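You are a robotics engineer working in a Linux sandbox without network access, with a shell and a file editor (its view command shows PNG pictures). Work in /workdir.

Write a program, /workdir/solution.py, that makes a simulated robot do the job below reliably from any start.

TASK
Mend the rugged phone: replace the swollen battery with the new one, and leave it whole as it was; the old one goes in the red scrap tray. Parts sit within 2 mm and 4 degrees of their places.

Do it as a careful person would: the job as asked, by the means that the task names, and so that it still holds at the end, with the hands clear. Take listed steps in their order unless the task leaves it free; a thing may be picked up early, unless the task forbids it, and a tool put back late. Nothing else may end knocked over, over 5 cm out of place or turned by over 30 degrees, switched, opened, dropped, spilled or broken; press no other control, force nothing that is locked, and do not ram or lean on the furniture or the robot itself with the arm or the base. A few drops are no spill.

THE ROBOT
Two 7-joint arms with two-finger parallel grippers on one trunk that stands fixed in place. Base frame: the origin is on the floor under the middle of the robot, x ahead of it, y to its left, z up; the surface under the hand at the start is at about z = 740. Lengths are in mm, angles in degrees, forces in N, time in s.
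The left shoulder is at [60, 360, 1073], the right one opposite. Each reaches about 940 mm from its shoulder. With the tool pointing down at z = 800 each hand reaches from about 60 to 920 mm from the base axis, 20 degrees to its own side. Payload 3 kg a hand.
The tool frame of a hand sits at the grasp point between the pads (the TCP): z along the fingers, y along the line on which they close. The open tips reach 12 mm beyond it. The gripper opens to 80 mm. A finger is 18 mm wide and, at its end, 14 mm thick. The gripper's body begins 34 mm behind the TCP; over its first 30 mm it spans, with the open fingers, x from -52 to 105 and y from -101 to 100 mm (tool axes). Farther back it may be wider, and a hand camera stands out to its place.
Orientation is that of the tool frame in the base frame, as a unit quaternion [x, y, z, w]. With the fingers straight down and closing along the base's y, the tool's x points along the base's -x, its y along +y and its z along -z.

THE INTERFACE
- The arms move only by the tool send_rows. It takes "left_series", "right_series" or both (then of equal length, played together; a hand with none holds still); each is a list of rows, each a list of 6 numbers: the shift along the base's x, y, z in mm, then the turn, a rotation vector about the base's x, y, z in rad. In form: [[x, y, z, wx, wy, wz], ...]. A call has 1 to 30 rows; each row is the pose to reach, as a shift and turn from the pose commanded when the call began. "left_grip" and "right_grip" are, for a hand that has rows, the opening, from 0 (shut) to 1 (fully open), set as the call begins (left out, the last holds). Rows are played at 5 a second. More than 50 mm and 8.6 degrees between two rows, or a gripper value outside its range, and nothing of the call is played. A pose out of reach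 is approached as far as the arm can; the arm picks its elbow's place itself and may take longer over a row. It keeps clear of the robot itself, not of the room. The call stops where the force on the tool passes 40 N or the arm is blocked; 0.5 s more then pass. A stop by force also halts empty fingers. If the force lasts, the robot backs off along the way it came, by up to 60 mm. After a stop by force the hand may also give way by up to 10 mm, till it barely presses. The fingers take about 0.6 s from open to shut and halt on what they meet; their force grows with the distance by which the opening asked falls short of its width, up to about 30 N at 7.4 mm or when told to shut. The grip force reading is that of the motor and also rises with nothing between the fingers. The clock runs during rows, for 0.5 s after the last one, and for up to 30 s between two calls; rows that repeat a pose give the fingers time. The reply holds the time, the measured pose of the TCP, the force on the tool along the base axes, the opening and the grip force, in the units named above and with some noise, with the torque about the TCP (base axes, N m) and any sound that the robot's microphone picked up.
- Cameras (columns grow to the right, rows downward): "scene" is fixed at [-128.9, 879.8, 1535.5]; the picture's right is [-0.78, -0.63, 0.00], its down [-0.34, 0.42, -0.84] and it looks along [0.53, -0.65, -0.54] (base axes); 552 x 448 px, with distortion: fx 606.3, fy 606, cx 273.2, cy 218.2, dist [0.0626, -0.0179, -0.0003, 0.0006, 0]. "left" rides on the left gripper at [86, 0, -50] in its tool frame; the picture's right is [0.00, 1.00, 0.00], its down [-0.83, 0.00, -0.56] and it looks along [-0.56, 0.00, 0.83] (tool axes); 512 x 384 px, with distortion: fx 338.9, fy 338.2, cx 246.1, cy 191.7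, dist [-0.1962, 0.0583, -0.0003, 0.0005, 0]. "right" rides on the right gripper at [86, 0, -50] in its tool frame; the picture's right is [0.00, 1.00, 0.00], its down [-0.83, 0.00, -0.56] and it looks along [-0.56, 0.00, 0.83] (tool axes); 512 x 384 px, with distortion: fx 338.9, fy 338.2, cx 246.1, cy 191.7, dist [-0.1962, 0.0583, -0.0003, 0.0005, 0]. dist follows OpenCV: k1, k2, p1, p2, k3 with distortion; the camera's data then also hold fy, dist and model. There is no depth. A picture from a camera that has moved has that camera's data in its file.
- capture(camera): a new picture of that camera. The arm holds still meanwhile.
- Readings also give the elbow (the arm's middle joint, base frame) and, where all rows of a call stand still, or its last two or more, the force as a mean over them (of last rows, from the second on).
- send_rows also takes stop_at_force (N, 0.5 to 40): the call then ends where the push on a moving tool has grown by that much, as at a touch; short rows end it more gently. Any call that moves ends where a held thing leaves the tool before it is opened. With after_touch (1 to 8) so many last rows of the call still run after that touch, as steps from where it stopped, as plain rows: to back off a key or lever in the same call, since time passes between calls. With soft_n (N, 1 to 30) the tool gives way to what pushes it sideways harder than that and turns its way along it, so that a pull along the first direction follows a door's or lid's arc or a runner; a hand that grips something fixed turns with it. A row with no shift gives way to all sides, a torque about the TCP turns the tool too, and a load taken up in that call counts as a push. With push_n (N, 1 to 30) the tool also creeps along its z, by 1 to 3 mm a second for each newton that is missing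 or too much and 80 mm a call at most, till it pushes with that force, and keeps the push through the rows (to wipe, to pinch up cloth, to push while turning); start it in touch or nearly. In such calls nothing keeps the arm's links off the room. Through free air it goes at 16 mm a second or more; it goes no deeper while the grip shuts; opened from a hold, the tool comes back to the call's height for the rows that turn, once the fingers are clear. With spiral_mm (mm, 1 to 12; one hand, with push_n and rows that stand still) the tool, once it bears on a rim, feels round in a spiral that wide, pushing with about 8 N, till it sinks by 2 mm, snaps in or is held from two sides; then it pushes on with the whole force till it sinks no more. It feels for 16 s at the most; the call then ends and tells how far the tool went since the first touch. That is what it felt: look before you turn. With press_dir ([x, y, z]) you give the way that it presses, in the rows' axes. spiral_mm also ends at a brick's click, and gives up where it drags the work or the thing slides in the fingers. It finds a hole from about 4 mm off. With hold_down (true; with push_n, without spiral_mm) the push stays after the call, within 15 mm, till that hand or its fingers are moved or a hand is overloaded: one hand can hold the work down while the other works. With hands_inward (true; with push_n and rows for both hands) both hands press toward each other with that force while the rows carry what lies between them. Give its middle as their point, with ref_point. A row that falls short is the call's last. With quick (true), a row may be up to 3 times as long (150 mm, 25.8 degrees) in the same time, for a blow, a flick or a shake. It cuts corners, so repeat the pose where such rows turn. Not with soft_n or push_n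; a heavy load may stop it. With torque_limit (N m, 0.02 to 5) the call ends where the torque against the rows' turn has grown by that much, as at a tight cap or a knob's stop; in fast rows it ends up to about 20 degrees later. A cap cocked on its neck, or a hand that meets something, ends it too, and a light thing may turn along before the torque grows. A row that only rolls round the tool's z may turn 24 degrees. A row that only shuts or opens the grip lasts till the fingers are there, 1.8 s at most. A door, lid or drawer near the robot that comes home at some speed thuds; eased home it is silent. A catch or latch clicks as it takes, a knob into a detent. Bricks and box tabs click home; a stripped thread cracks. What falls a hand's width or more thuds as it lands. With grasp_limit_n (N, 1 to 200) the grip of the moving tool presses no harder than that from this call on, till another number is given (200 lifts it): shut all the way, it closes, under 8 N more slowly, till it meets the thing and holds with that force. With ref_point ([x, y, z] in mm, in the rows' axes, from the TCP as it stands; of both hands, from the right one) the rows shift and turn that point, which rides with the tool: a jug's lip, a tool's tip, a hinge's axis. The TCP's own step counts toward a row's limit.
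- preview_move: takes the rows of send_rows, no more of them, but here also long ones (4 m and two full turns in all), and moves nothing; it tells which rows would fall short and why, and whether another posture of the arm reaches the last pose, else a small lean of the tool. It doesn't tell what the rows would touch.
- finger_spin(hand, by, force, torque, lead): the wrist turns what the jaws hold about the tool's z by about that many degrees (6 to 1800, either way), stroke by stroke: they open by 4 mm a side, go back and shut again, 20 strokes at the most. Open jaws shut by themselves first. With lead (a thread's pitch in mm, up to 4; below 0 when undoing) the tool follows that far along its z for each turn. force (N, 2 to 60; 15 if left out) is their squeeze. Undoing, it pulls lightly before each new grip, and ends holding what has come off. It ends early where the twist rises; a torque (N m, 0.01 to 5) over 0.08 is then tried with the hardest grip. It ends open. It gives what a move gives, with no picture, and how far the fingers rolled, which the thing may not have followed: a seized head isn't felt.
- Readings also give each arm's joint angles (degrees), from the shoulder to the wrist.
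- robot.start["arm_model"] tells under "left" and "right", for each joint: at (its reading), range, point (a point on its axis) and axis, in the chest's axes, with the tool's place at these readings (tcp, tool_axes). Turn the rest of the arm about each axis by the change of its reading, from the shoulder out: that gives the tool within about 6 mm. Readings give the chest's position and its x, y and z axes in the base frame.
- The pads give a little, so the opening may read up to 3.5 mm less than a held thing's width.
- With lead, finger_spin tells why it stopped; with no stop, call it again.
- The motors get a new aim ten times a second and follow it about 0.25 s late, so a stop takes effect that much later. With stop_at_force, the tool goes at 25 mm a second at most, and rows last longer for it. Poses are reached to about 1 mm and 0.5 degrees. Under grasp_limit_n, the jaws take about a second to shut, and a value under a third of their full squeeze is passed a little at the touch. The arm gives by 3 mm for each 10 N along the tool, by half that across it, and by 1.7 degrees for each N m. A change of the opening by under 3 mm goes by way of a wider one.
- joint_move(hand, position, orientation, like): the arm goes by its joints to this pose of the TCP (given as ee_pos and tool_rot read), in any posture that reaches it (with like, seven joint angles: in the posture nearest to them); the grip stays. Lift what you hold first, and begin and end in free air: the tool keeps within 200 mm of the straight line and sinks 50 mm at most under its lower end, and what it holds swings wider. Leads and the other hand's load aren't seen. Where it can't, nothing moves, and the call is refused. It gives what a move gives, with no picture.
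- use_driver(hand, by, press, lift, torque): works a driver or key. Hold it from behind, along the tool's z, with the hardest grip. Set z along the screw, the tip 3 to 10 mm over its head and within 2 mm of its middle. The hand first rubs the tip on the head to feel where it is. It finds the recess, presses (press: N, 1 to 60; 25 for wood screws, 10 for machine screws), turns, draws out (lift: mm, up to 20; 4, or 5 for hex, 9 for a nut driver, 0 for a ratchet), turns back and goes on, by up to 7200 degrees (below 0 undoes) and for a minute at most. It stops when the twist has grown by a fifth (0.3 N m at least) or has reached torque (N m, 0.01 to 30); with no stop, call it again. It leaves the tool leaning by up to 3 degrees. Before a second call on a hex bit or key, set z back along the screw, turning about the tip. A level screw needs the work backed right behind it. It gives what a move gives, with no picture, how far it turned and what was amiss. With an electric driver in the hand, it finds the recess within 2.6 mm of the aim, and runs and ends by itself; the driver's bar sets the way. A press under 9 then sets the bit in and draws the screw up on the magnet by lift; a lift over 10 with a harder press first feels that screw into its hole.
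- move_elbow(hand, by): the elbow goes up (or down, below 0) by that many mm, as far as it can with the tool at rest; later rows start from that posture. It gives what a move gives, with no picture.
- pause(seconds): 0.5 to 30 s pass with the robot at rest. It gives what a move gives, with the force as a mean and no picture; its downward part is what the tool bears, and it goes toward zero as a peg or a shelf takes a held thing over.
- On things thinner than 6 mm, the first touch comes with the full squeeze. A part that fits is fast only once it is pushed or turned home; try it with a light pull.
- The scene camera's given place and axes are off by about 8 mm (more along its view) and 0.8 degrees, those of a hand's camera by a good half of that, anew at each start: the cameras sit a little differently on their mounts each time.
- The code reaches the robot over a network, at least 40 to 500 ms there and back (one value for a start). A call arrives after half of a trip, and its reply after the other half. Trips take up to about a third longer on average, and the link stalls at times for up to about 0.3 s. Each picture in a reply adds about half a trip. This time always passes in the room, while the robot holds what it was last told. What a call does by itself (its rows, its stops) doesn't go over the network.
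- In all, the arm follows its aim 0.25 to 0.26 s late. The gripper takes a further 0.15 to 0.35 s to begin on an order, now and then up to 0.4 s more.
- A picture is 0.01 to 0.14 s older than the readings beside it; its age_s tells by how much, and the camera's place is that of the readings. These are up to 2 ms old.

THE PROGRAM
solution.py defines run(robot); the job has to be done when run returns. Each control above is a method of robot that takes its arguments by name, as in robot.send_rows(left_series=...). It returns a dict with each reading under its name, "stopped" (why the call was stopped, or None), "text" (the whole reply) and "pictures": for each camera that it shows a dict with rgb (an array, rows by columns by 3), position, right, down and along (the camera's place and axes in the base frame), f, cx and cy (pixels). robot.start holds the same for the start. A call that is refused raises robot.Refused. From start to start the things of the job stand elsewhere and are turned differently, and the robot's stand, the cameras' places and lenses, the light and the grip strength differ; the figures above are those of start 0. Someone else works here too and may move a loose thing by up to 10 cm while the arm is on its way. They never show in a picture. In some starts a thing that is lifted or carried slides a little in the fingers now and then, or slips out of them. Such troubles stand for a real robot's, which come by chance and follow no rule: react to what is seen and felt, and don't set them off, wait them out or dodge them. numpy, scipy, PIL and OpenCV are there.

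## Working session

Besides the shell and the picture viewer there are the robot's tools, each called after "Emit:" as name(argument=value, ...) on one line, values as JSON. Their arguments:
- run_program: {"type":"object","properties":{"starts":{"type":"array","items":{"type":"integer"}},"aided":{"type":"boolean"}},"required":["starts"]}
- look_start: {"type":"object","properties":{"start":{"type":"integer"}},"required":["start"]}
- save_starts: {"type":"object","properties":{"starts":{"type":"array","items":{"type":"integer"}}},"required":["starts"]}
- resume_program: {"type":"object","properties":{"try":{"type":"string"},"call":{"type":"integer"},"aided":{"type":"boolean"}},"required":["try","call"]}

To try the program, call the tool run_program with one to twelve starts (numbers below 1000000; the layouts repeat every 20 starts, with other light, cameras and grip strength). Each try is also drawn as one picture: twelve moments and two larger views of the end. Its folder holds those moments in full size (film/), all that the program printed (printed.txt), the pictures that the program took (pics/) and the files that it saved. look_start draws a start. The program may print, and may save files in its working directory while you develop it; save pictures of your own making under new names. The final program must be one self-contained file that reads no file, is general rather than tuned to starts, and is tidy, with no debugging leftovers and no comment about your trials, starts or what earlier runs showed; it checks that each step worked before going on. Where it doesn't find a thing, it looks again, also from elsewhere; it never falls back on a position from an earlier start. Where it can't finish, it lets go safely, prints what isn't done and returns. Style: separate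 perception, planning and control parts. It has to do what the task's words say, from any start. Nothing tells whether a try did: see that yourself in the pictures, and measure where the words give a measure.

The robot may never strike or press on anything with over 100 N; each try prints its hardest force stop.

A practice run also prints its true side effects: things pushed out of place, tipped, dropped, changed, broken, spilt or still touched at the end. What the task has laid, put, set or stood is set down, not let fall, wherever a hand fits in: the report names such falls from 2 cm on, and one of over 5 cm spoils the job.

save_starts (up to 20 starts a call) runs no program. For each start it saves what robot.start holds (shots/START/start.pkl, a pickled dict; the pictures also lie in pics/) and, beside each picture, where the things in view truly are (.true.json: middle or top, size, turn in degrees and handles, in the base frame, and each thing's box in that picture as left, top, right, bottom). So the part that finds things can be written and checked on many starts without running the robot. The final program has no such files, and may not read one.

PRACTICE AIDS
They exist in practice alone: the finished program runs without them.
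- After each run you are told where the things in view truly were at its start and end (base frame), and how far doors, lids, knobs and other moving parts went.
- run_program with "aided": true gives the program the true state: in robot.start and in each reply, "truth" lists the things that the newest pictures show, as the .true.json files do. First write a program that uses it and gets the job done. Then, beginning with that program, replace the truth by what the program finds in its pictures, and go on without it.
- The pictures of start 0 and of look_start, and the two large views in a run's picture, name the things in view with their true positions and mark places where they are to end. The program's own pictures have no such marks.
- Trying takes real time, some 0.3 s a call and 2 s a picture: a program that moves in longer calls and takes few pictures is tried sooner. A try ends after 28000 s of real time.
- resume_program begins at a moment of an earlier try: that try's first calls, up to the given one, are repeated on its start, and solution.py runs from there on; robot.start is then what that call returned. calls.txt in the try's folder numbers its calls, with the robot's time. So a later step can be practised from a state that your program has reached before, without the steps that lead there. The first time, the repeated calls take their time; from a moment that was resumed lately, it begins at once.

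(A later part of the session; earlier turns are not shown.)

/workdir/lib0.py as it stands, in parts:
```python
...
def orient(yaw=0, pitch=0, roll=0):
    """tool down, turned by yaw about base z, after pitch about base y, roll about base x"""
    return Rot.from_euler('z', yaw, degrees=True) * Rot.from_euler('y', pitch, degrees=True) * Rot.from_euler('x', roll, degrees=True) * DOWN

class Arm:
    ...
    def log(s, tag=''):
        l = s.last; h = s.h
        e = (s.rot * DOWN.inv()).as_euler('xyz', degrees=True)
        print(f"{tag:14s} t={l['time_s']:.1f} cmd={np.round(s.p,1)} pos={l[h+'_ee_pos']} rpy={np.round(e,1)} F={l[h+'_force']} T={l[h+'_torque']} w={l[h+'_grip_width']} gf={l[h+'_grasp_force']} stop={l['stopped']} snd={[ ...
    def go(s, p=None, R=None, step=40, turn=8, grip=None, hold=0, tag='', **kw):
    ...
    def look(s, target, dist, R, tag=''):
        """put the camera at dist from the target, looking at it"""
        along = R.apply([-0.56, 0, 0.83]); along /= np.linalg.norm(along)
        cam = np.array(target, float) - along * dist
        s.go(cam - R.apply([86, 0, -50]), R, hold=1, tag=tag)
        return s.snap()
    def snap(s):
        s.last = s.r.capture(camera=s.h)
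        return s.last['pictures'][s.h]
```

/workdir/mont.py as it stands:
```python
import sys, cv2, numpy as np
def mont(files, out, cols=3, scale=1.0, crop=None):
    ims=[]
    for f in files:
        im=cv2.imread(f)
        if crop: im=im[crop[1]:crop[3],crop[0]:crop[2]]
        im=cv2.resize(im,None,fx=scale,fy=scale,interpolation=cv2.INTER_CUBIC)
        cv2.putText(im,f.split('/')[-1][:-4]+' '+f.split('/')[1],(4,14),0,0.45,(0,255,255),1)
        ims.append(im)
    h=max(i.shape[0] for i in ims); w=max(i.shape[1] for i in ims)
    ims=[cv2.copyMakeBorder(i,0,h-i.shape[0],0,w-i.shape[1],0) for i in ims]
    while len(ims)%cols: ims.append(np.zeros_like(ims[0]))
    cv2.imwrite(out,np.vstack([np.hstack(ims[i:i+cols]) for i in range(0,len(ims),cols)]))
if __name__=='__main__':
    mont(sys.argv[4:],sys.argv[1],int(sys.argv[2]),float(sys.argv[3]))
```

View /workdir/my/leaf.png

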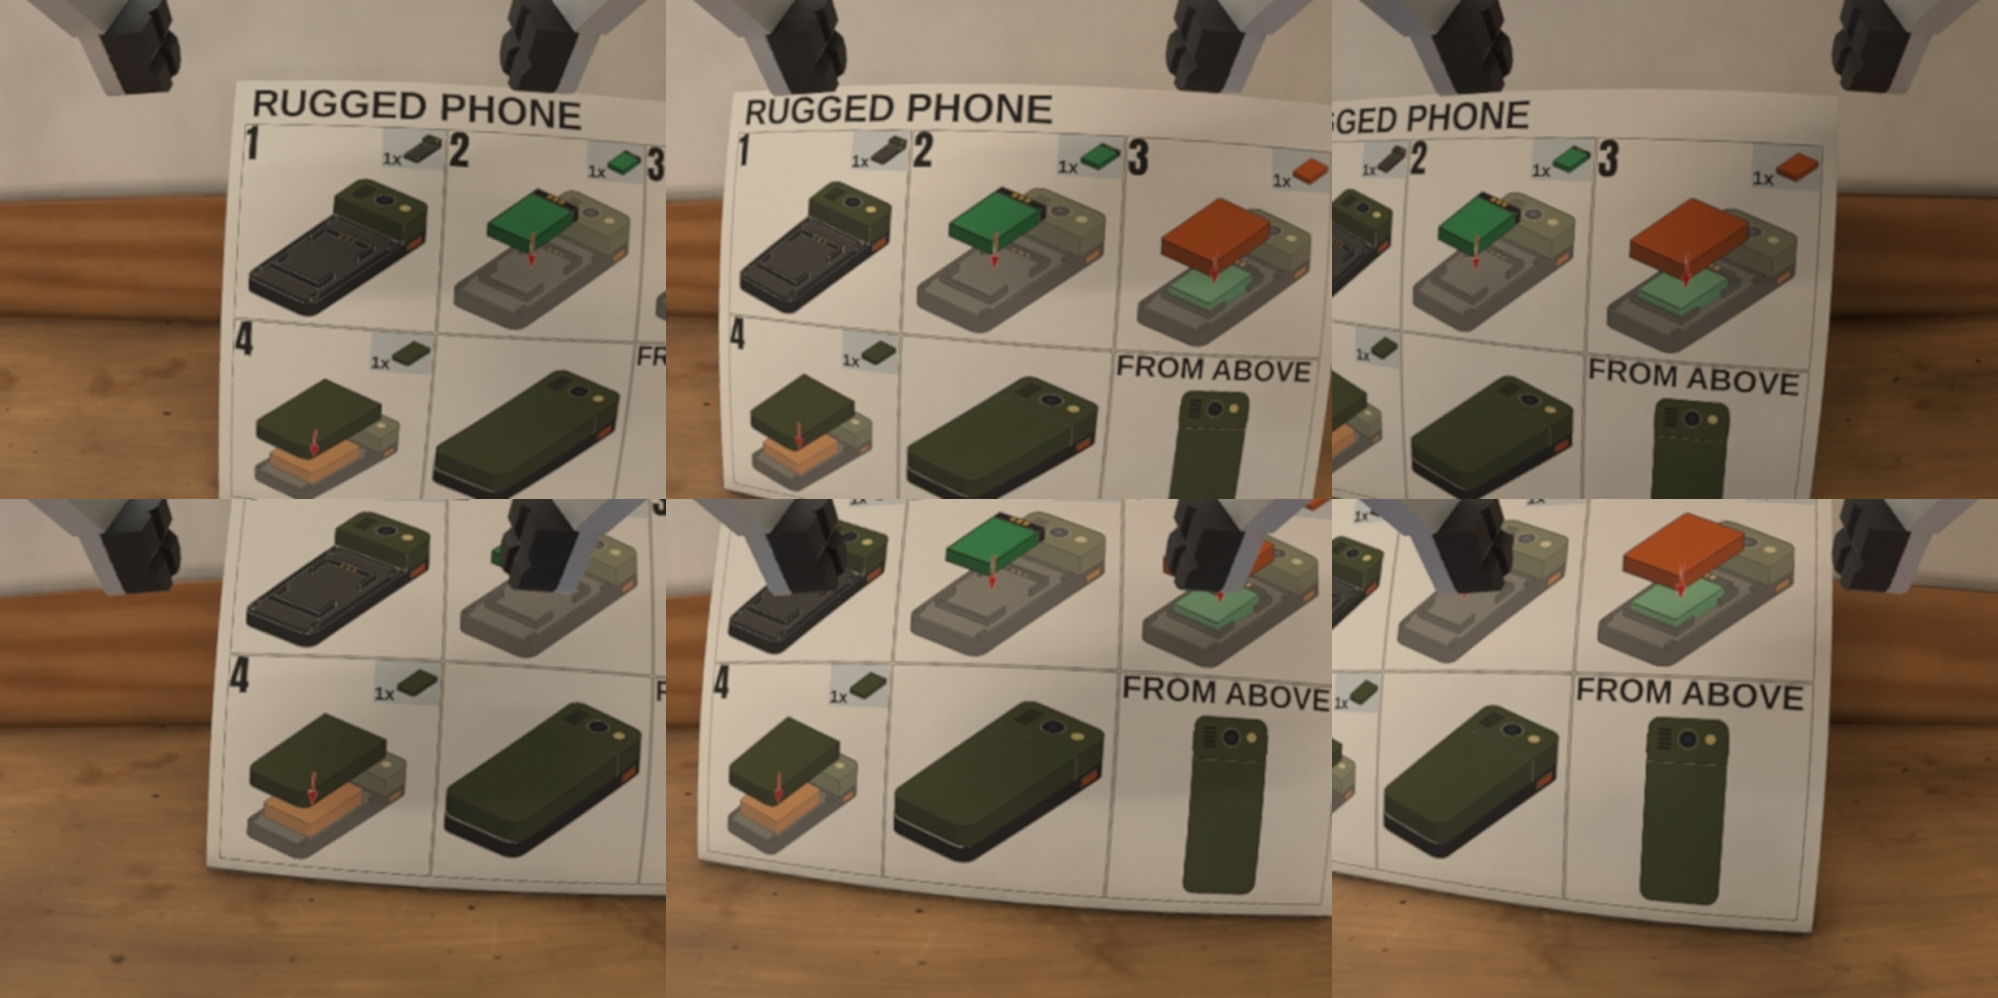

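View /workdir/my/ph1.png

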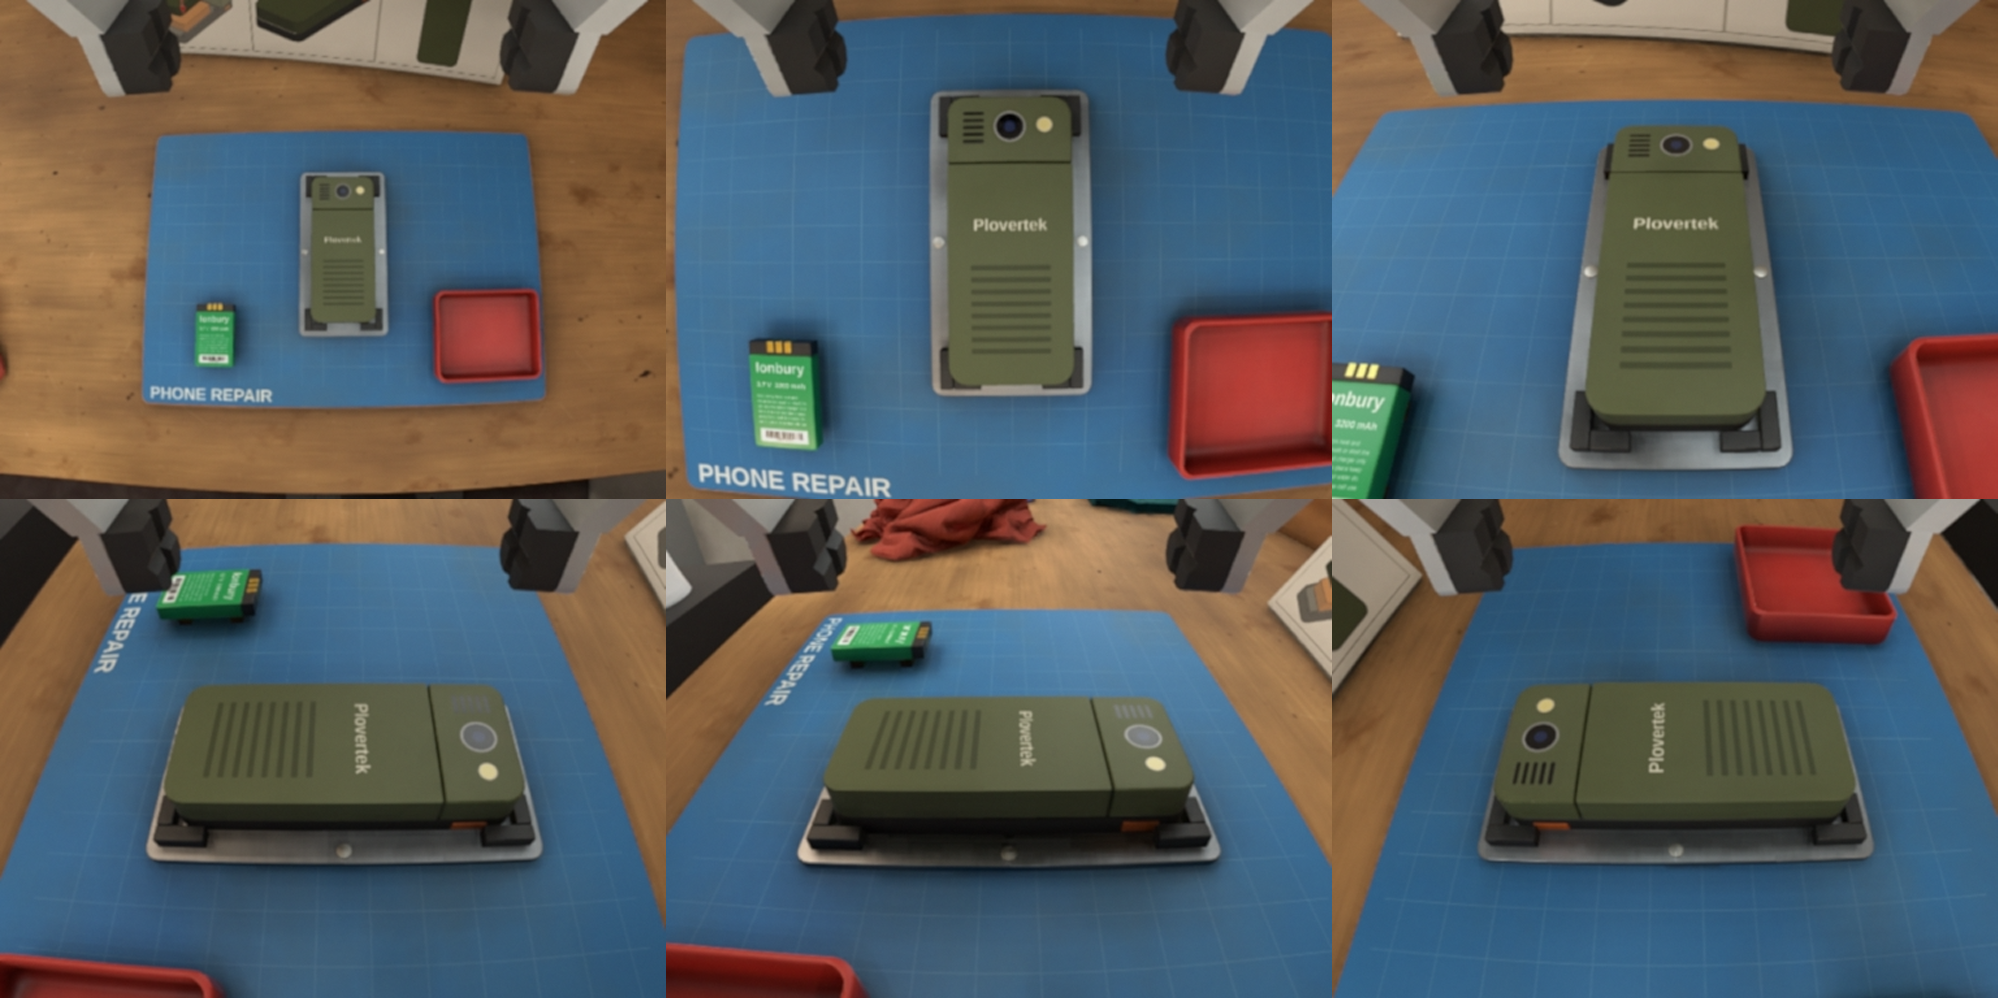

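View /workdir/my/ph2.png

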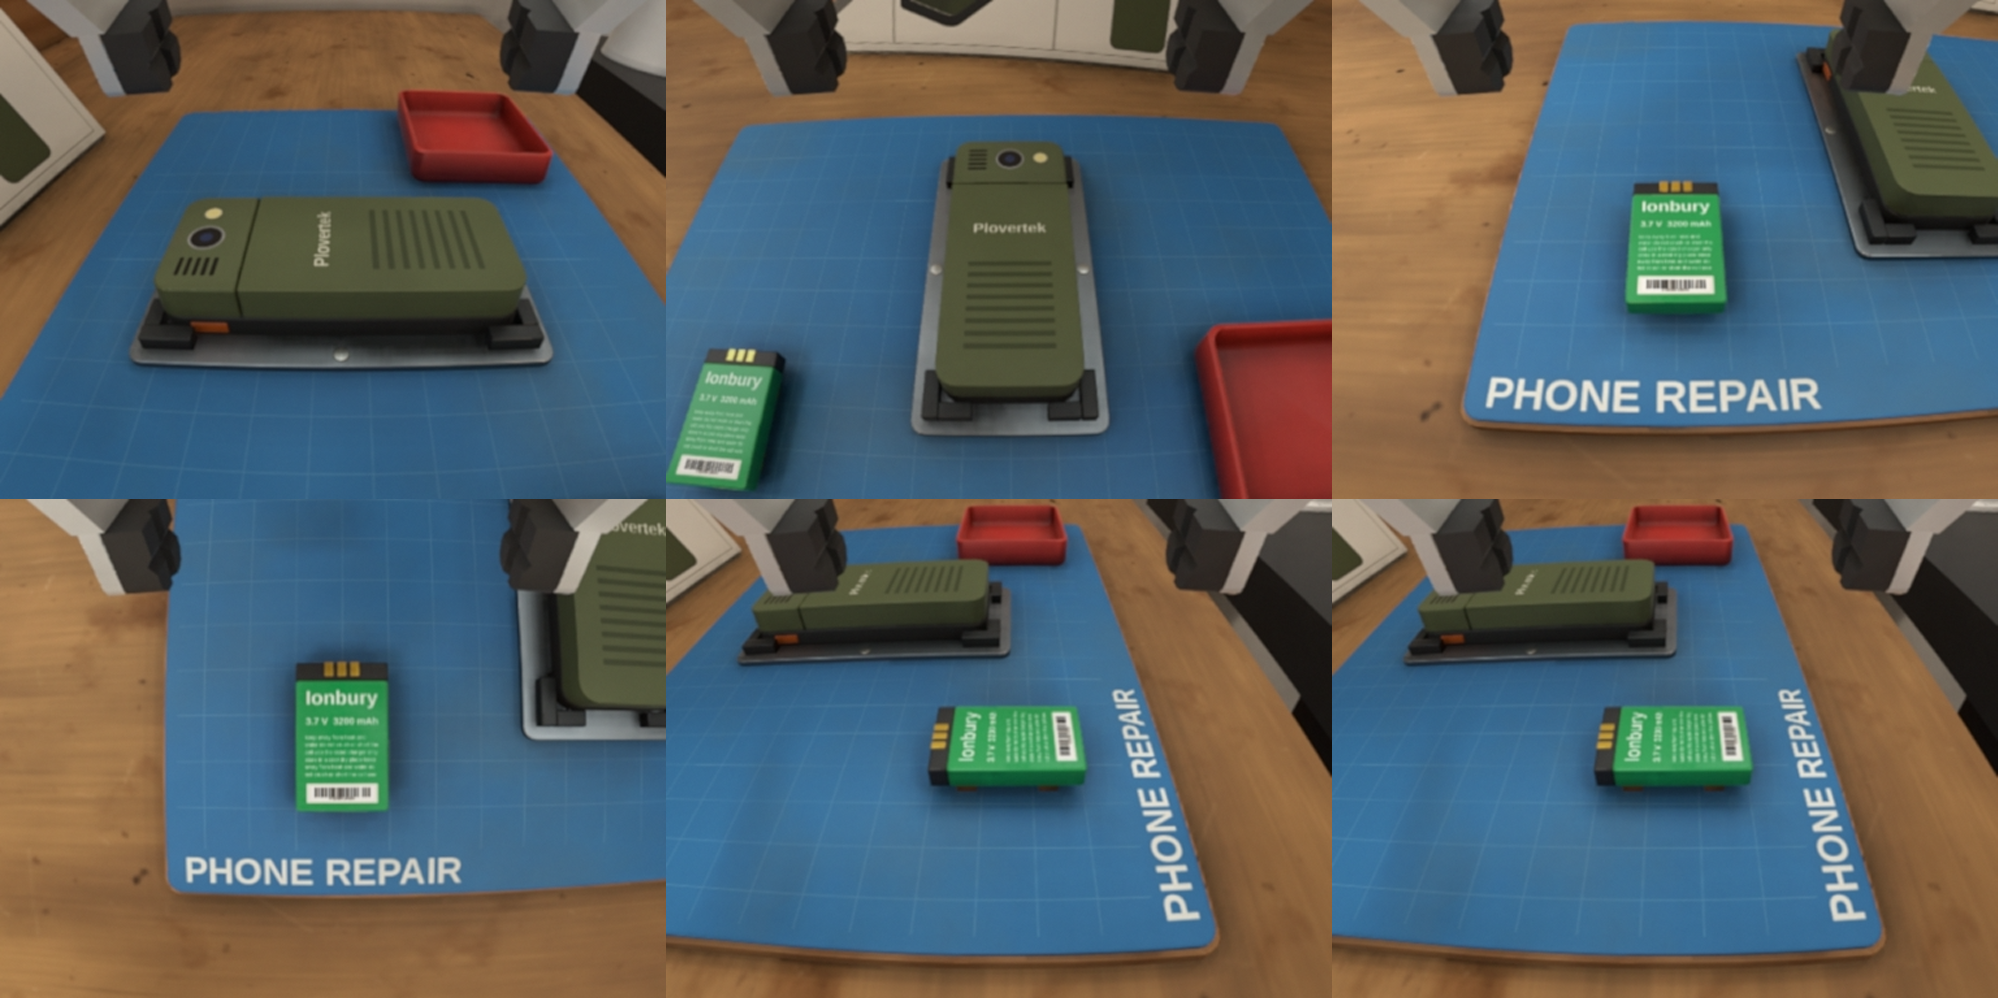

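```bash
cd /workdir; python - <<'EOF'
s=open('lib0.py').read()
s=s.replace("""        s.last = s.r.capture(camera=s.h)
        return s.last['pictures'][s.h]""","""        r = s.r.capture(camera=s.h)
        s.truth = r.get('truth')
        return r['pictures'][s.h]
    def tell(s):
        t = s.truth
        if isinstance(t, dict): t = t.get('things', t)
        for x in t:
            if isinstance(x, dict) and 'shirt' not in x['name'] and 'leaflet' not in x['name'] and 'board' not in x['name']: print('     ', {k: v for k, v in x.items() if k != 'box'})""")
s=s.replace("""snd={[ (k,v) for k,v in l.items() if 'sound' in k or 'hear' in k]}")""","""{s.extra()}")
    def extra(s):
        known = ('time_s', 'left_ee', 'right_ee', 'left_tool', 'right_tool', 'left_force:', 'right_force:', 'left_torque', 'right_torque', 'left_gr', 'right_gr', 'left_joint', 'right_joint', 'left_elbow', 'right_elbow', 'chest', 'left joints', 'right joints')
        return [x for x in s.last['text'].split('\\n') if not x.startswith(known)]""")
open('lib0.py','w').write(s)
EOF
cat > exp2.py <<'EOF'
def run(robot):
    L = Arm(robot, 'left'); Rr = Arm(robot, 'right')
    Rr.go([467,-170,1000], orient(90,-40))
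    Rr.go([467,-150,850], hold=1)
    L.go([467,75,900], orient())
    L.go([467,75,778], step=20, hold=1, grip=72)
    Rr.snap(); L.snap()
    L.go(grip=0, hold=4, tag='shut')
    Rr.snap(); L.snap()
    for k in range(10):
        L.go(L.p+[0,0,1.5], hold=2, tag='lift')
        if k%2: 
            Rr.snap(); Rr.tell()
    L.go(L.p+[0,0,20], step=5, hold=2, tag='lift')
    Rr.snap(); Rr.tell(); L.snap()
EOF
cat lib0.py exp2.py > solution.py
```

```text
(no output)
```

Emit:
run_program(starts=[0], aided=true)

```text
start 0: the program ran to its end; ended at 32 s after 27 calls; force stops 0; side effects: wj cover is still touched; picture: runs/004_start0/film.png
truly, at the start (base frame, mm): new battery middle [403.0, 195.0, 762.0], turned -90.0 degrees; phone back cover middle [467.0, 75.0, 771.0], turned -90.0 degrees; scrap red top [401.0, -60.0, 753.0], turned -90.0 degrees; rugged phone middle [483.0, 75.0, 766.0], turned -90.0 degrees; phone repair board middle [473.0, 75.0, 750.0], turned -90.0 degrees; red scrap tray middle [401.0, -60.0, 760.0], turned -90.0 degrees; rugged phone leaflet middle [794.0, 95.0, 873.0], turned -97.0 degrees; red staff t-shirt middle [402.0, 581.0, 782.0]
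truly, at the end (base frame, mm): new battery middle [403.0, 195.0, 762.0], turned -90.0 degrees; inner seal lid middle [467.0, 75.0, 770.0], turned -90.0 degrees; phone back cover middle [468.0, 75.0, 806.0], turned -90.0 degrees; scrap red top [401.0, -60.0, 753.0], turned -90.0 degrees; rugged phone middle [483.0, 75.0, 766.0], turned -90.0 degrees; phone repair board middle [473.0, 75.0, 750.0], turned -90.0 degrees; red scrap tray middle [401.0, -60.0, 760.0], turned -90.0 degrees; rugged phone leaflet middle [794.0, 95.0, 873.0], turned -97.0 degrees
ap tray', 'centre': [401.0, -60.0, 760.0], 'size': [100.0, 84.0, 22.0], 'yaw': -90.0, 'tilt': 0, 'foot_top_z': [749.0, 771.0]}
lift           t=27.0 cmd=[467.   75.  791.5] pos=[466.5, 75.2, 791.8] rpy=[0. 0. 0.] F=[-0.7, 0.2, 0.4] T=[0.02, -0.05, -0.01] w=57.1 gf=30.1 stop=None ['left_mean force: [-0.39, -0.12, 0.02]', 'right_mean force: [-0.13, -0.05, -0.26]']
lift           t=28.4 cmd=[467.  75. 793.] pos=[467.2, 75.9, 793.0] rpy=[0. 0. 0.] F=[-0.2, -0.3, 0.2] T=[0.04, -0.01, -0.02] w=57.1 gf=29.8 stop=None ['left_mean force: [0.13, 0.08, 0.02]', 'right_mean force: [-0.1, -0.12, -0.16]']
      {'name': 'new battery', 'centre': [403.0, 195.0, 762.0], 'size': [36.0, 58.0, 9.0], 'yaw': -90.0, 'tilt': 0, 'foot_top_z': [757.0, 766.0]}
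      {'name': 'inner seal lid', 'centre': [467.0, 75.0, 770.0], 'size': [46.0, 68.0, 12.0], 'yaw': -90.0, 'tilt': 0, 'foot_top_z': [764.0, 776.0]}
      {'name': 'phone back cover', 'centre': [468.0, 76.0, 786.0], 'size': [58.0, 103.0, 14.0], 'yaw': -90.0, 'tilt': 0, 'foot_top_z': [779.0, 793.0]}
      {'name': 'scrap red', 'top': [401.0, -60.0, 753.0], 'size': [94.0, 78.0], 'yaw': -90.0}
      {'name': 'rugged phone', 'centre': [483.0, 75.0, 766.0], 'size': [58.0, 136.0, 25.0], 'yaw': -90.0, 'tilt': 0, 'foot_top_z': [753.0, 778.0]}
      {'name': 'red scrap tray', 'centre': [401.0, -60.0, 760.0], 'size': [100.0, 84.0, 22.0], 'yaw': -90.0, 'tilt': 0, 'foot_top_z': [749.0, 771.0]}
lift           t=30.7 cmd=[467.  75. 813.] pos=[466.9, 75.3, 812.8] rpy=[0. 0. 0.] F=[-0.3, -0.3, -0.3] T=[0.05, 0.0, -0.01] w=57.1 gf=30.3 stop=None ['left_mean force: [0.12, 0.22, -0.35]', 'right_mean force: [-0.23, -0.01, 0.0]']
      {'name': 'new battery', 'centre': [403.0, 195.0, 762.0], 'size': [36.0, 58.0, 9.0], 'yaw': -90.0, 'tilt': 0, 'foot_top_z': [757.0, 766.0]}
      {'name': 'inner seal lid', 'centre': [467.0, 75.0, 770.0], 'size': [46.0, 68.0, 12.0], 'yaw': -90.0, 'tilt': 0, 'foot_top_z': [764.0, 776.0]}
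      {'name': 'phone back cover', 'centre': [468.0, 75.0, 806.0], 'size': [58.0, 103.0, 14.0], 'yaw': -90.0, 'tilt': 0, 'foot_top_z': [799.0, 813.0]}
      {'name': 'scrap red', 'top': [401.0, -60.0, 753.0], 'size': [94.0, 78.0], 'yaw': -90.0}
      {'name': 'rugged phone', 'centre': [483.0, 75.0, 766.0], 'size': [58.0, 136.0, 25.0], 'yaw': -90.0, 'tilt': 0, 'foot_top_z': [753.0, 778.0]}
      {'name': 'red scrap tray', 'centre': [401.0, -60.0, 760.0], 'size': [100.0, 84.0, 22.0], 'yaw': -90.0, 'tilt': 0, 'foot_top_z': [749.0, 771.0]}
```

```bash
cd /workdir; grep -v "^      {" runs/004_start0/printed.txt | cut -c1-250; cat runs/004_start0/calls.txt | cut -c1-150; python mont.py my/m.png 4 1.0 $(ls runs/004_start0/pics/*.png | grep -v 000_)
```

```text
               t=3.3 cmd=[ 467. -170. 1000.] pos=[467.3, -169.8, 999.9] rpy=[ -0.3 -39.8  90.3] F=[0.0, 0.9, 0.7] T=[-0.01, 0.03, 0.03] w=79.9 gf=0.0 stop=None []
               t=5.1 cmd=[ 467. -150.  850.] pos=[466.3, -150.2, 851.1] rpy=[ -0.1 -39.9  89.9] F=[0.0, 0.3, -0.1] T=[0.01, 0.0, 0.0] w=79.9 gf=0.1 stop=None []
               t=7.2 cmd=[467.  75. 900.] pos=[466.7, 74.7, 900.8] rpy=[0.2 0.1 0. ] F=[0.2, -0.1, 0.8] T=[-0.04, -0.05, -0.01] w=80.0 gf=0.1 stop=None []
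               t=9.6 cmd=[467.  75. 778.] pos=[465.9, 75.8, 777.7] rpy=[0. 0. 0.] F=[0.2, 0.2, -0.1] T=[0.05, 0.0, -0.01] w=72.0 gf=0.0 stop=None []
shut           t=12.5 cmd=[467.  75. 778.] pos=[466.0, 75.5, 777.8] rpy=[0. 0. 0.] F=[-0.1, 0.0, -0.4] T=[-0.01, -0.01, 0.01] w=57.1 gf=30.1 stop=None ['left_mean force: [0.03, -0.2, 0.15]', 'right_mean force: [-0.13, 0.03, -0.07]']
lift           t=14.6 cmd=[467.   75.  779.5] pos=[465.9, 75.6, 778.2] rpy=[0.  0.1 0. ] F=[0.5, -0.9, -1.5] T=[-0.03, 0.06, 0.0] w=57.1 gf=29.8 stop=None ['left_mean force: [-0.18, -0.31, -1.9]', 'right_mean force: [0.07, 0.31, 0.26]']
lift           t=16.0 cmd=[467.  75. 781.] pos=[465.8, 75.6, 780.0] rpy=[0.  0.1 0. ] F=[-0.6, -0.6, -2.4] T=[0.01, 0.05, -0.01] w=57.1 gf=29.9 stop=None ['left_mean force: [-0.04, -0.08, -1.79]', 'right_mean force: [-0.5, 0.11, -0.17]']
lift           t=17.8 cmd=[467.   75.  782.5] pos=[466.5, 75.7, 782.4] rpy=[0. 0. 0.] F=[-0.2, 0.6, -0.9] T=[0.02, -0.01, 0.0] w=57.1 gf=29.6 stop=None ['left_mean force: [-0.4, 0.17, -0.34]', 'right_mean force: [-0.22, -0.03, 0.45]', 'heard: pop']
lift           t=19.1 cmd=[467.  75. 784.] pos=[466.3, 75.6, 783.4] rpy=[0. 0. 0.] F=[0.0, -0.4, 0.2] T=[0.04, 0.01, 0.01] w=57.1 gf=29.3 stop=None ['left_mean force: [0.31, 0.24, 0.26]', 'right_mean force: [0.08, 0.09, -0.22]']
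lift           t=20.9 cmd=[467.   75.  785.5] pos=[466.5, 75.5, 785.2] rpy=[0. 0. 0.] F=[-0.1, -0.7, -0.4] T=[-0.01, 0.0, -0.02] w=57.1 gf=29.7 stop=None ['left_mean force: [-0.08, -0.22, -0.03]', 'right_mean force: [-0.16, -0.15, -0.27]']
lift           t=22.3 cmd=[467.  75. 787.] pos=[466.5, 75.7, 786.9] rpy=[0. 0. 0.] F=[1.0, -0.5, -0.2] T=[0.01, -0.02, 0.0] w=57.1 gf=30.2 stop=None ['left_mean force: [-0.24, -0.24, -0.31]', 'right_mean force: [0.03, -0.23, -0.19]']
lift           t=23.9 cmd=[467.   75.  788.5] pos=[466.7, 75.2, 788.4] rpy=[0. 0. 0.] F=[-0.6, 0.9, 0.1] T=[0.0, 0.01, -0.02] w=57.1 gf=29.9 stop=None ['left_mean force: [0.07, 0.0, -0.07]', 'right_mean force: [0.0, -0.01, -0.04]']
lift           t=25.3 cmd=[467.  75. 790.] pos=[466.5, 75.2, 789.7] rpy=[0. 0. 0.] F=[0.2, 0.4, -0.1] T=[-0.01, 0.03, 0.01] w=57.1 gf=29.4 stop=None ['left_mean force: [-0.02, -0.38, -0.14]', 'right_mean force: [-0.1, -0.14, -0.18]']
lift           t=27.0 cmd=[467.   75.  791.5] pos=[466.5, 75.2, 791.8] rpy=[0. 0. 0.] F=[-0.7, 0.2, 0.4] T=[0.02, -0.05, -0.01] w=57.1 gf=30.1 stop=None ['left_mean force: [-0.39, -0.12, 0.02]', 'right_mean force: [-0.13, -0.05, -0.26]']
lift           t=28.4 cmd=[467.  75. 793.] pos=[467.2, 75.9, 793.0] rpy=[0. 0. 0.] F=[-0.2, -0.3, 0.2] T=[0.04, -0.01, -0.02] w=57.1 gf=29.8 stop=None ['left_mean force: [0.13, 0.08, 0.02]', 'right_mean force: [-0.1, -0.12, -0.16]']
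lift           t=30.7 cmd=[467.  75. 813.] pos=[466.9, 75.3, 812.8] rpy=[0. 0. 0.] F=[-0.3, -0.3, -0.3] T=[0.05, 0.0, -0.01] w=57.1 gf=30.3 stop=None ['left_mean force: [0.12, 0.22, -0.35]', 'right_mean force: [-0.23, -0.01, 0.0]']
1 3.3 s send_rows
2 5.1 s send_rows
3 7.2 s send_rows
4 9.6 s send_rows
5 9.8 s capture
6 10.2 s capture
7 12.5 s send_rows
8 12.7 s capture
9 13.1 s capture
10 14.6 s send_rows
11 16.0 s send_rows
12 16.3 s capture
13 17.8 s send_rows
14 19.1 s send_rows
15 19.4 s capture
16 20.9 s send_rows
17 22.3 s send_rows
18 22.5 s capture
19 23.9 s send_rows
20 25.3 s send_rows
21 25.6 s capture
22 27.0 s send_rows
23 28.4 s send_rows
24 28.6 s capture
25 30.7 s send_rows
26 30.9 s capture
27 31.3 s capture
```

View /workdir/my/m.png

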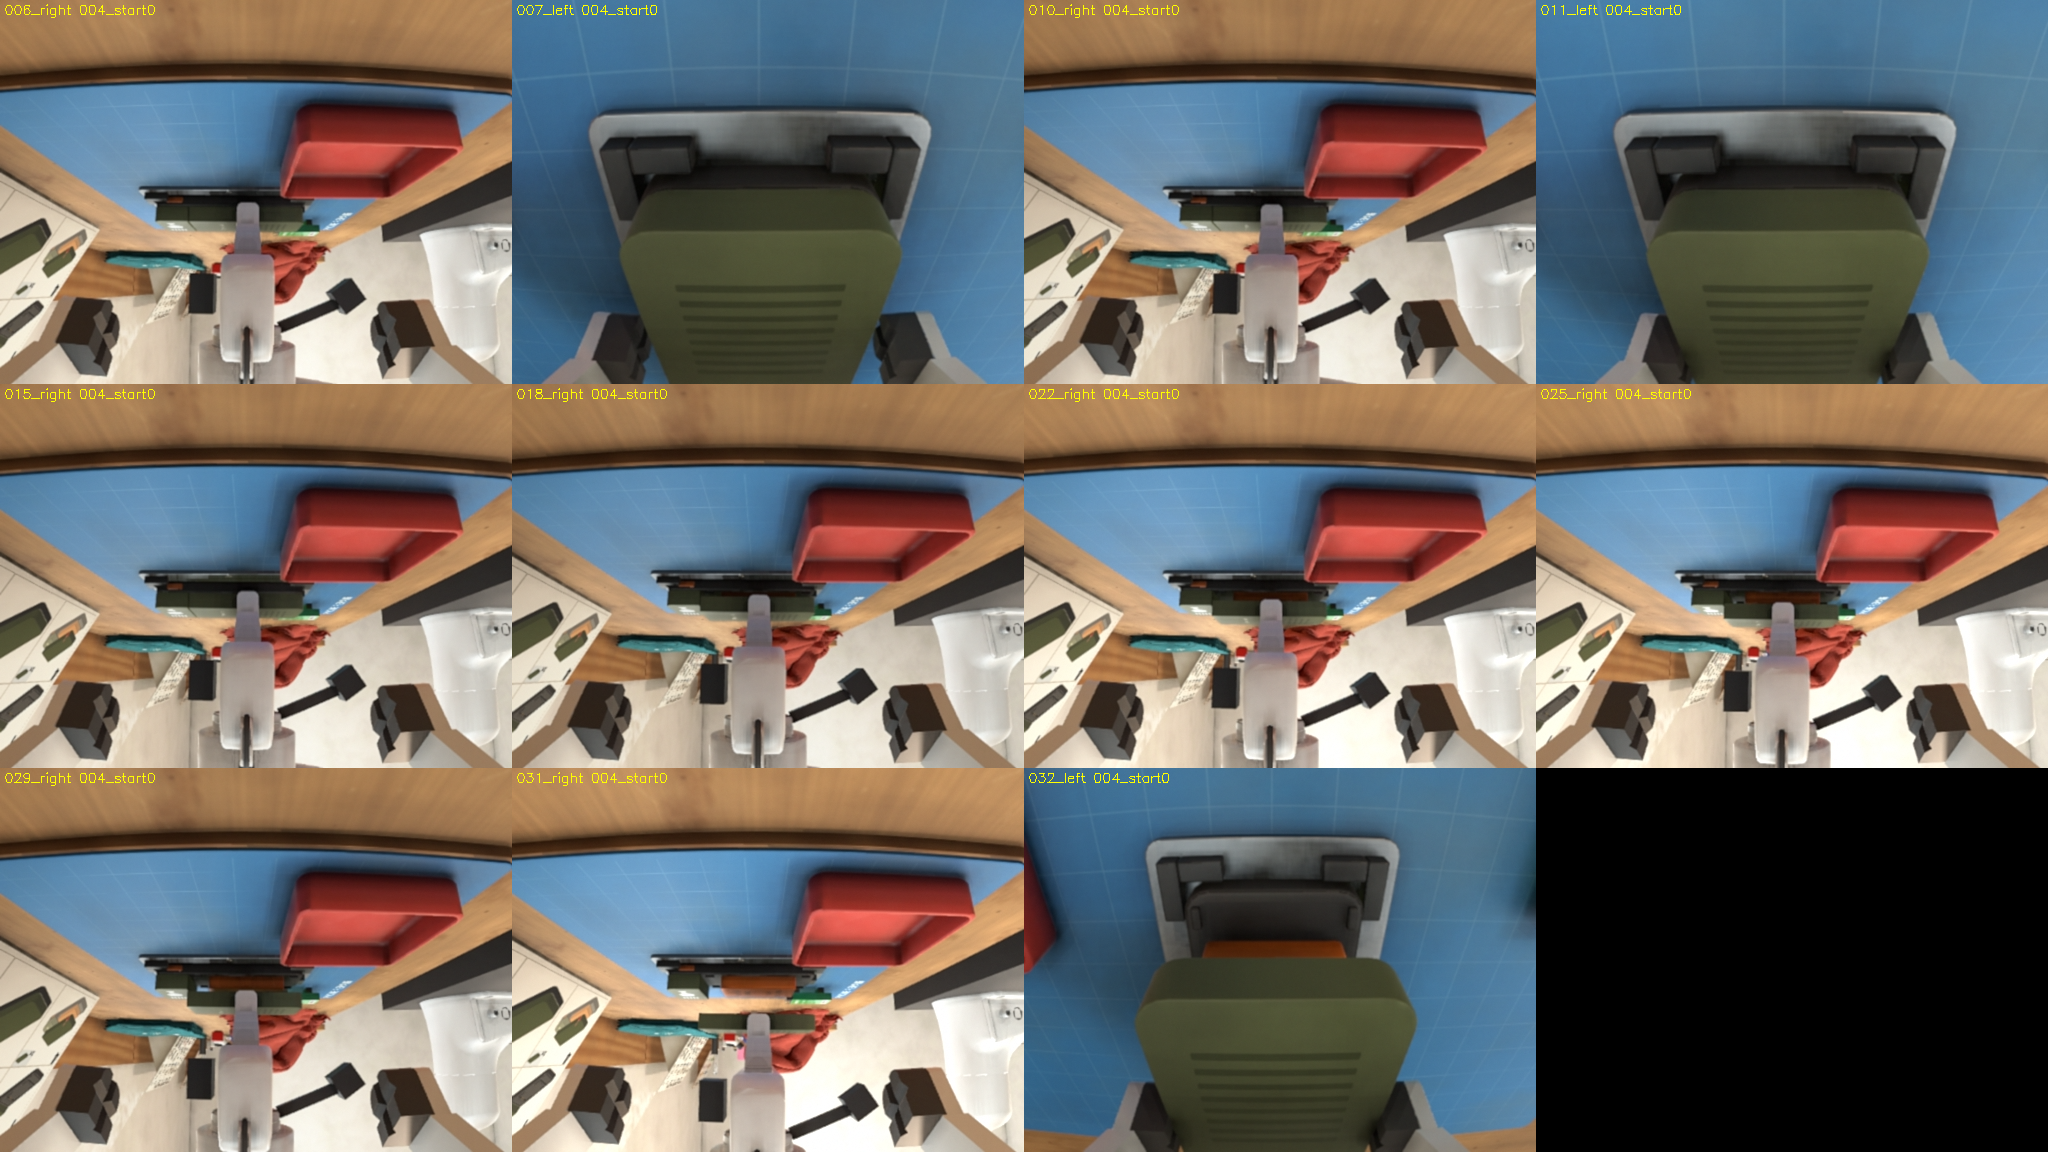

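```bash
cd /workdir; cat > exp3.py <<'EOF'
def views(L, c):
    L.look(c, 150, orient(0,34))
    L.look(c, 150, orient(0,0))
    L.look(c, 140, orient(-90,-10))
    L.look(c, 150, orient(-90,25)); L.tell()
    L.go([467,75,860], orient())
def run(robot):
    L = Arm(robot, 'left'); Rr = Arm(robot, 'right')
    L.p=np.array([467,75,813.]); L.R=orient()
    Rr.go([467,-300,1000], orient(90,-40))
    L.go([540,200,813], hold=1)
    L.go([540,200,770], hold=1)
    L.go([540,200,758], step=1.5, stop_at_force=3, tag='down')
    L.go(grip=72, hold=3)
    L.go([540,200,860])
    views(L, [467,75,776])
    L.go([467,75,778], step=20, hold=2, grip=60)
    L.snap()
    L.go(grip=0, hold=4, tag='shut')
    for k in range(6):
        L.go(L.p+[0,0,1.5], hold=2, tag='lift')
    L.go(L.p+[0,0,26], step=5, hold=2, tag='lift')
    L.snap(); L.tell()
    L.go([540,-40,813], hold=1)
    L.go([540,-40,770], hold=1)
    L.go([540,-40,758], step=1.5, stop_at_force=3, tag='down')
    L.go(grip=60, hold=3)
    L.go([540,-40,860])
    views(L, [467,75,772])
EOF
cat lib0.py exp3.py > solution.py
```

```text
(no output)
```

Emit:
resume_program(try="004_start0", call=25, aided=true)

```text
start 0: the program ran to its end; ended at 94 s after 40 calls; force stops 0; side effects: wj phone was pushed out of place; picture: runs/005_start0/film.png
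truly, at the start (base frame, mm): new battery middle [403.0, 195.0, 762.0], turned -90.0 degrees; phone back cover middle [467.0, 75.0, 771.0], turned -90.0 degrees; scrap red top [401.0, -60.0, 753.0], turned -90.0 degrees; rugged phone middle [483.0, 75.0, 766.0], turned -90.0 degrees; phone repair board middle [473.0, 75.0, 750.0], turned -90.0 degrees; red scrap tray middle [401.0, -60.0, 760.0], turned -90.0 degrees; rugged phone leaflet middle [794.0, 95.0, 873.0], turned -97.0 degrees; red staff t-shirt middle [402.0, 581.0, 782.0]
truly, at the end (base frame, mm): new battery middle [403.0, 195.0, 762.0], turned -90.0 degrees; phone back cover middle [541.0, 200.0, 767.0], turned -90.0 degrees; scrap red top [401.0, -60.0, 753.0], turned -90.0 degrees; phone repair board middle [473.0, 75.0, 750.0], turned -90.0 degrees; red scrap tray middle [401.0, -60.0, 760.0], turned -90.0 degrees; rugged phone middle [557.0, 200.0, 762.0], turned -90.0 degrees; rugged phone leaflet middle [794.0, 95.0, 873.0], turned -97.0 degrees
 cmd=[540. -40. 770.] pos=[539.4, -40.1, 769.1] rpy=[0.  0.1 0.2] F=[-0.2, 0.4, 0.9] T=[0.0, -0.01, -0.02] w=0.0 gf=15.5 stop=None []
down           t=76.0 cmd=[539.3 -39.9 761.2] pos=[539.3, -39.9, 761.2] rpy=[0.  0.1 0.2] F=[0.2, -0.3, -0.3] T=[0.01, 0.02, 0.0] w=0.0 gf=16.0 stop=stopped in row 8 (left hand): the force on the tool changed by as much as was asked; the commanded pose now lies on the row's line, as far along as the tool got ["stopped in row 8 (left hand): the force on the tool changed by as much as was asked; the commanded pose now lies on the row's line, as far along as the tool got"]
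               t=78.2 cmd=[539.3 -39.9 761.2] pos=[539.0, -39.2, 761.3] rpy=[0.  0.  0.2] F=[-0.4, 1.0, -0.5] T=[-0.02, 0.03, 0.04] w=59.7 gf=0.0 stop=None ['left_mean force: [-0.09, -0.1, 0.24]', 'right_mean force: [-0.04, -0.21, -0.26]']
               t=79.7 cmd=[540. -40. 860.] pos=[539.9, -39.2, 860.7] rpy=[0.  0.  0.2] F=[0.4, -0.1, 0.1] T=[-0.01, -0.02, -0.03] w=59.7 gf=0.1 stop=None []
               t=81.7 cmd=[510.3  75.  832.5] pos=[510.4, 75.5, 833.1] rpy=[-0.3 33.8 -0.4] F=[-0.1, -1.0, -0.2] T=[-0.03, 0.02, 0.01] w=59.7 gf=0.1 stop=None []
               t=84.0 cmd=[469.1  75.  846.3] pos=[468.9, 75.0, 846.2] rpy=[-0.1  0.   0. ] F=[0.6, -0.1, 0.0] T=[0.02, -0.01, -0.01] w=59.7 gf=0.1 stop=None []
               t=87.8 cmd=[467.   78.9 838.4] pos=[467.5, 79.9, 838.2] rpy=[ -0.  -10.  -90.5] F=[0.0, -0.1, -0.2] T=[0.03, 0.01, 0.01] w=59.7 gf=0.2 stop=None []
               t=90.1 cmd=[467.   41.7 838.5] pos=[466.5, 42.9, 839.5] rpy=[ -0.1  24.9 -90.3] F=[-1.0, -0.2, 0.6] T=[0.0, 0.03, 0.04] w=59.7 gf=0.0 stop=None []
      {'name': 'new battery', 'centre': [403.0, 195.0, 762.0], 'size': [36.0, 58.0, 9.0], 'yaw': -90.0, 'tilt': 0, 'foot_top_z': [757.0, 766.0]}
      {'name': 'phone back cover', 'centre': [541.0, 200.0, 767.0], 'size': [58.0, 103.0, 14.0], 'yaw': -90.0, 'tilt': 0, 'foot_top_z': [760.0, 774.0]}
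      {'name': 'scrap red', 'top': [401.0, -60.0, 753.0], 'size': [94.0, 78.0], 'yaw': -90.0}
      {'name': 'red scrap tray', 'centre': [401.0, -60.0, 760.0], 'size': [100.0, 84.0, 22.0], 'yaw': -90.0, 'tilt': 0, 'foot_top_z': [749.0, 771.0]}
      {'name': 'rugged phone', 'centre': [557.0, 200.0, 762.0], 'size': [58.0, 136.0, 25.0], 'yaw': -90.0, 'tilt': 0, 'foot_top_z': [749.0, 774.0]}
               t=93.7 cmd=[467.  75. 860.] pos=[467.0, 75.1, 859.8] rpy=[ 0.2 -0.2 -0.1] F=[-0.6, 0.0, 0.4] T=[-0.01, 0.02, 0.01] w=59.7 gf=0.1 stop=None []
```

```bash
cd /workdir; grep -v "^      {" runs/005_start0/printed.txt | cut -c1-250 | head -12; cat runs/005_start0/calls.txt | cut -c1-150 | head -32; ls runs/005_start0/pics
```

```text
               t=32.7 cmd=[ 467. -300. 1000.] pos=[468.1, -299.2, 998.3] rpy=[  0.  -39.8  90. ] F=[0.1, -0.3, -0.7] T=[0.01, -0.02, 0.02] w=79.9 gf=0.1 stop=None []
               t=34.6 cmd=[540. 200. 813.] pos=[539.8, 201.5, 813.0] rpy=[0. 0. 0.] F=[-0.1, -0.5, -1.3] T=[-0.02, 0.01, -0.01] w=57.2 gf=29.9 stop=None []
               t=36.0 cmd=[540. 200. 770.] pos=[540.4, 200.1, 773.8] rpy=[ 0.  -0.1  0. ] F=[-2.3, 0.5, 8.2] T=[0.05, 0.07, -0.04] w=57.2 gf=30.1 stop=None []
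down           t=37.1 cmd=[540.5 199.8 773.8] pos=[540.5, 199.8, 773.8] rpy=[0. 0. 0.] F=[0.0, -0.2, 0.4] T=[0.04, 0.0, 0.01] w=57.2 gf=30.0 stop=stopped in row 2 (left hand): the force on the tool changed by as much as was asked; the commanded pose 
               t=39.1 cmd=[540.5 199.8 773.8] pos=[540.5, 199.8, 773.8] rpy=[0. 0. 0.] F=[0.5, 1.1, 1.0] T=[-0.02, -0.01, -0.01] w=72.0 gf=0.0 stop=None ['left_mean force: [-0.22, 0.0, -0.17]', 'right_mean force: [-0.16, 0.09, -0.03]']
               t=40.4 cmd=[540. 200. 860.] pos=[538.7, 200.8, 859.2] rpy=[0. 0. 0.] F=[-0.1, 0.8, -1.3] T=[-0.01, 0.04, 0.01] w=72.0 gf=0.1 stop=None []
               t=42.4 cmd=[510.3  75.  836.5] pos=[509.1, 76.1, 836.4] rpy=[-0.  34.  -0.1] F=[-0.7, 0.1, 0.1] T=[0.01, -0.02, 0.02] w=72.0 gf=0.0 stop=None []
               t=44.7 cmd=[469.1  75.  850.3] pos=[469.1, 74.7, 849.9] rpy=[-0.1 -0.  -0.1] F=[-0.8, -1.0, -0.6] T=[0.0, 0.05, 0.01] w=72.0 gf=0.1 stop=None []
               t=48.5 cmd=[467.   78.9 842.4] pos=[466.5, 79.7, 842.5] rpy=[  0.1 -10.1 -90.1] F=[-0.5, 0.2, 0.1] T=[0.0, -0.01, 0.0] w=72.0 gf=0.0 stop=None []
               t=50.8 cmd=[467.   41.7 842.5] pos=[466.3, 42.2, 842.7] rpy=[  0.3  25.1 -89.6] F=[0.4, 0.7, -1.6] T=[0.04, -0.02, 0.0] w=72.0 gf=0.1 stop=None []
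               t=54.3 cmd=[467.  75. 860.] pos=[466.2, 75.6, 859.6] rpy=[0.1 0.  0. ] F=[0.3, 0.0, 0.0] T=[0.0, 0.01, -0.02] w=72.0 gf=0.0 stop=None []
               t=56.5 cmd=[467.  75. 778.] pos=[465.7, 75.3, 776.9] rpy=[0.  0.  0.2] F=[0.0, -1.0, 0.1] T=[-0.03, 0.0, 0.0] w=60.1 gf=0.0 stop=None ['left_mean force: [0.0, 0.21, -0.15]', 'right_mean force: [0.14, 0.0, -0.06]']
1 3.3 s send_rows
2 5.1 s send_rows
3 7.1 s send_rows
4 9.5 s send_rows
5 9.7 s capture
6 10.1 s capture
7 12.1 s send_rows
8 12.4 s capture
9 12.8 s capture
10 14.2 s send_rows
11 15.7 s send_rows
12 15.8 s capture
13 17.2 s send_rows
14 18.6 s send_rows
15 18.9 s capture
16 20.4 s send_rows
17 21.7 s send_rows
18 21.8 s capture
19 23.3 s send_rows
20 24.6 s send_rows
21 24.9 s capture
22 26.4 s send_rows
23 27.7 s send_rows
24 27.9 s capture
25 29.9 s send_rows
26 32.7 s send_rows
27 34.6 s send_rows
28 36.0 s send_rows
29 37.1 s send_rows
30 39.1 s send_rows
31 40.4 s send_rows
32 42.4 s send_rows
041_left.json
041_left.png
043_left.json
043_left.png
046_left.json
046_left.png
048_left.json
048_left.png
052_left.json
052_left.png
063_left.json
063_left.png
072_left.json
072_left.png
075_left.json
075_left.png
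077_left.json
077_left.png
080_left.json
080_left.png
```

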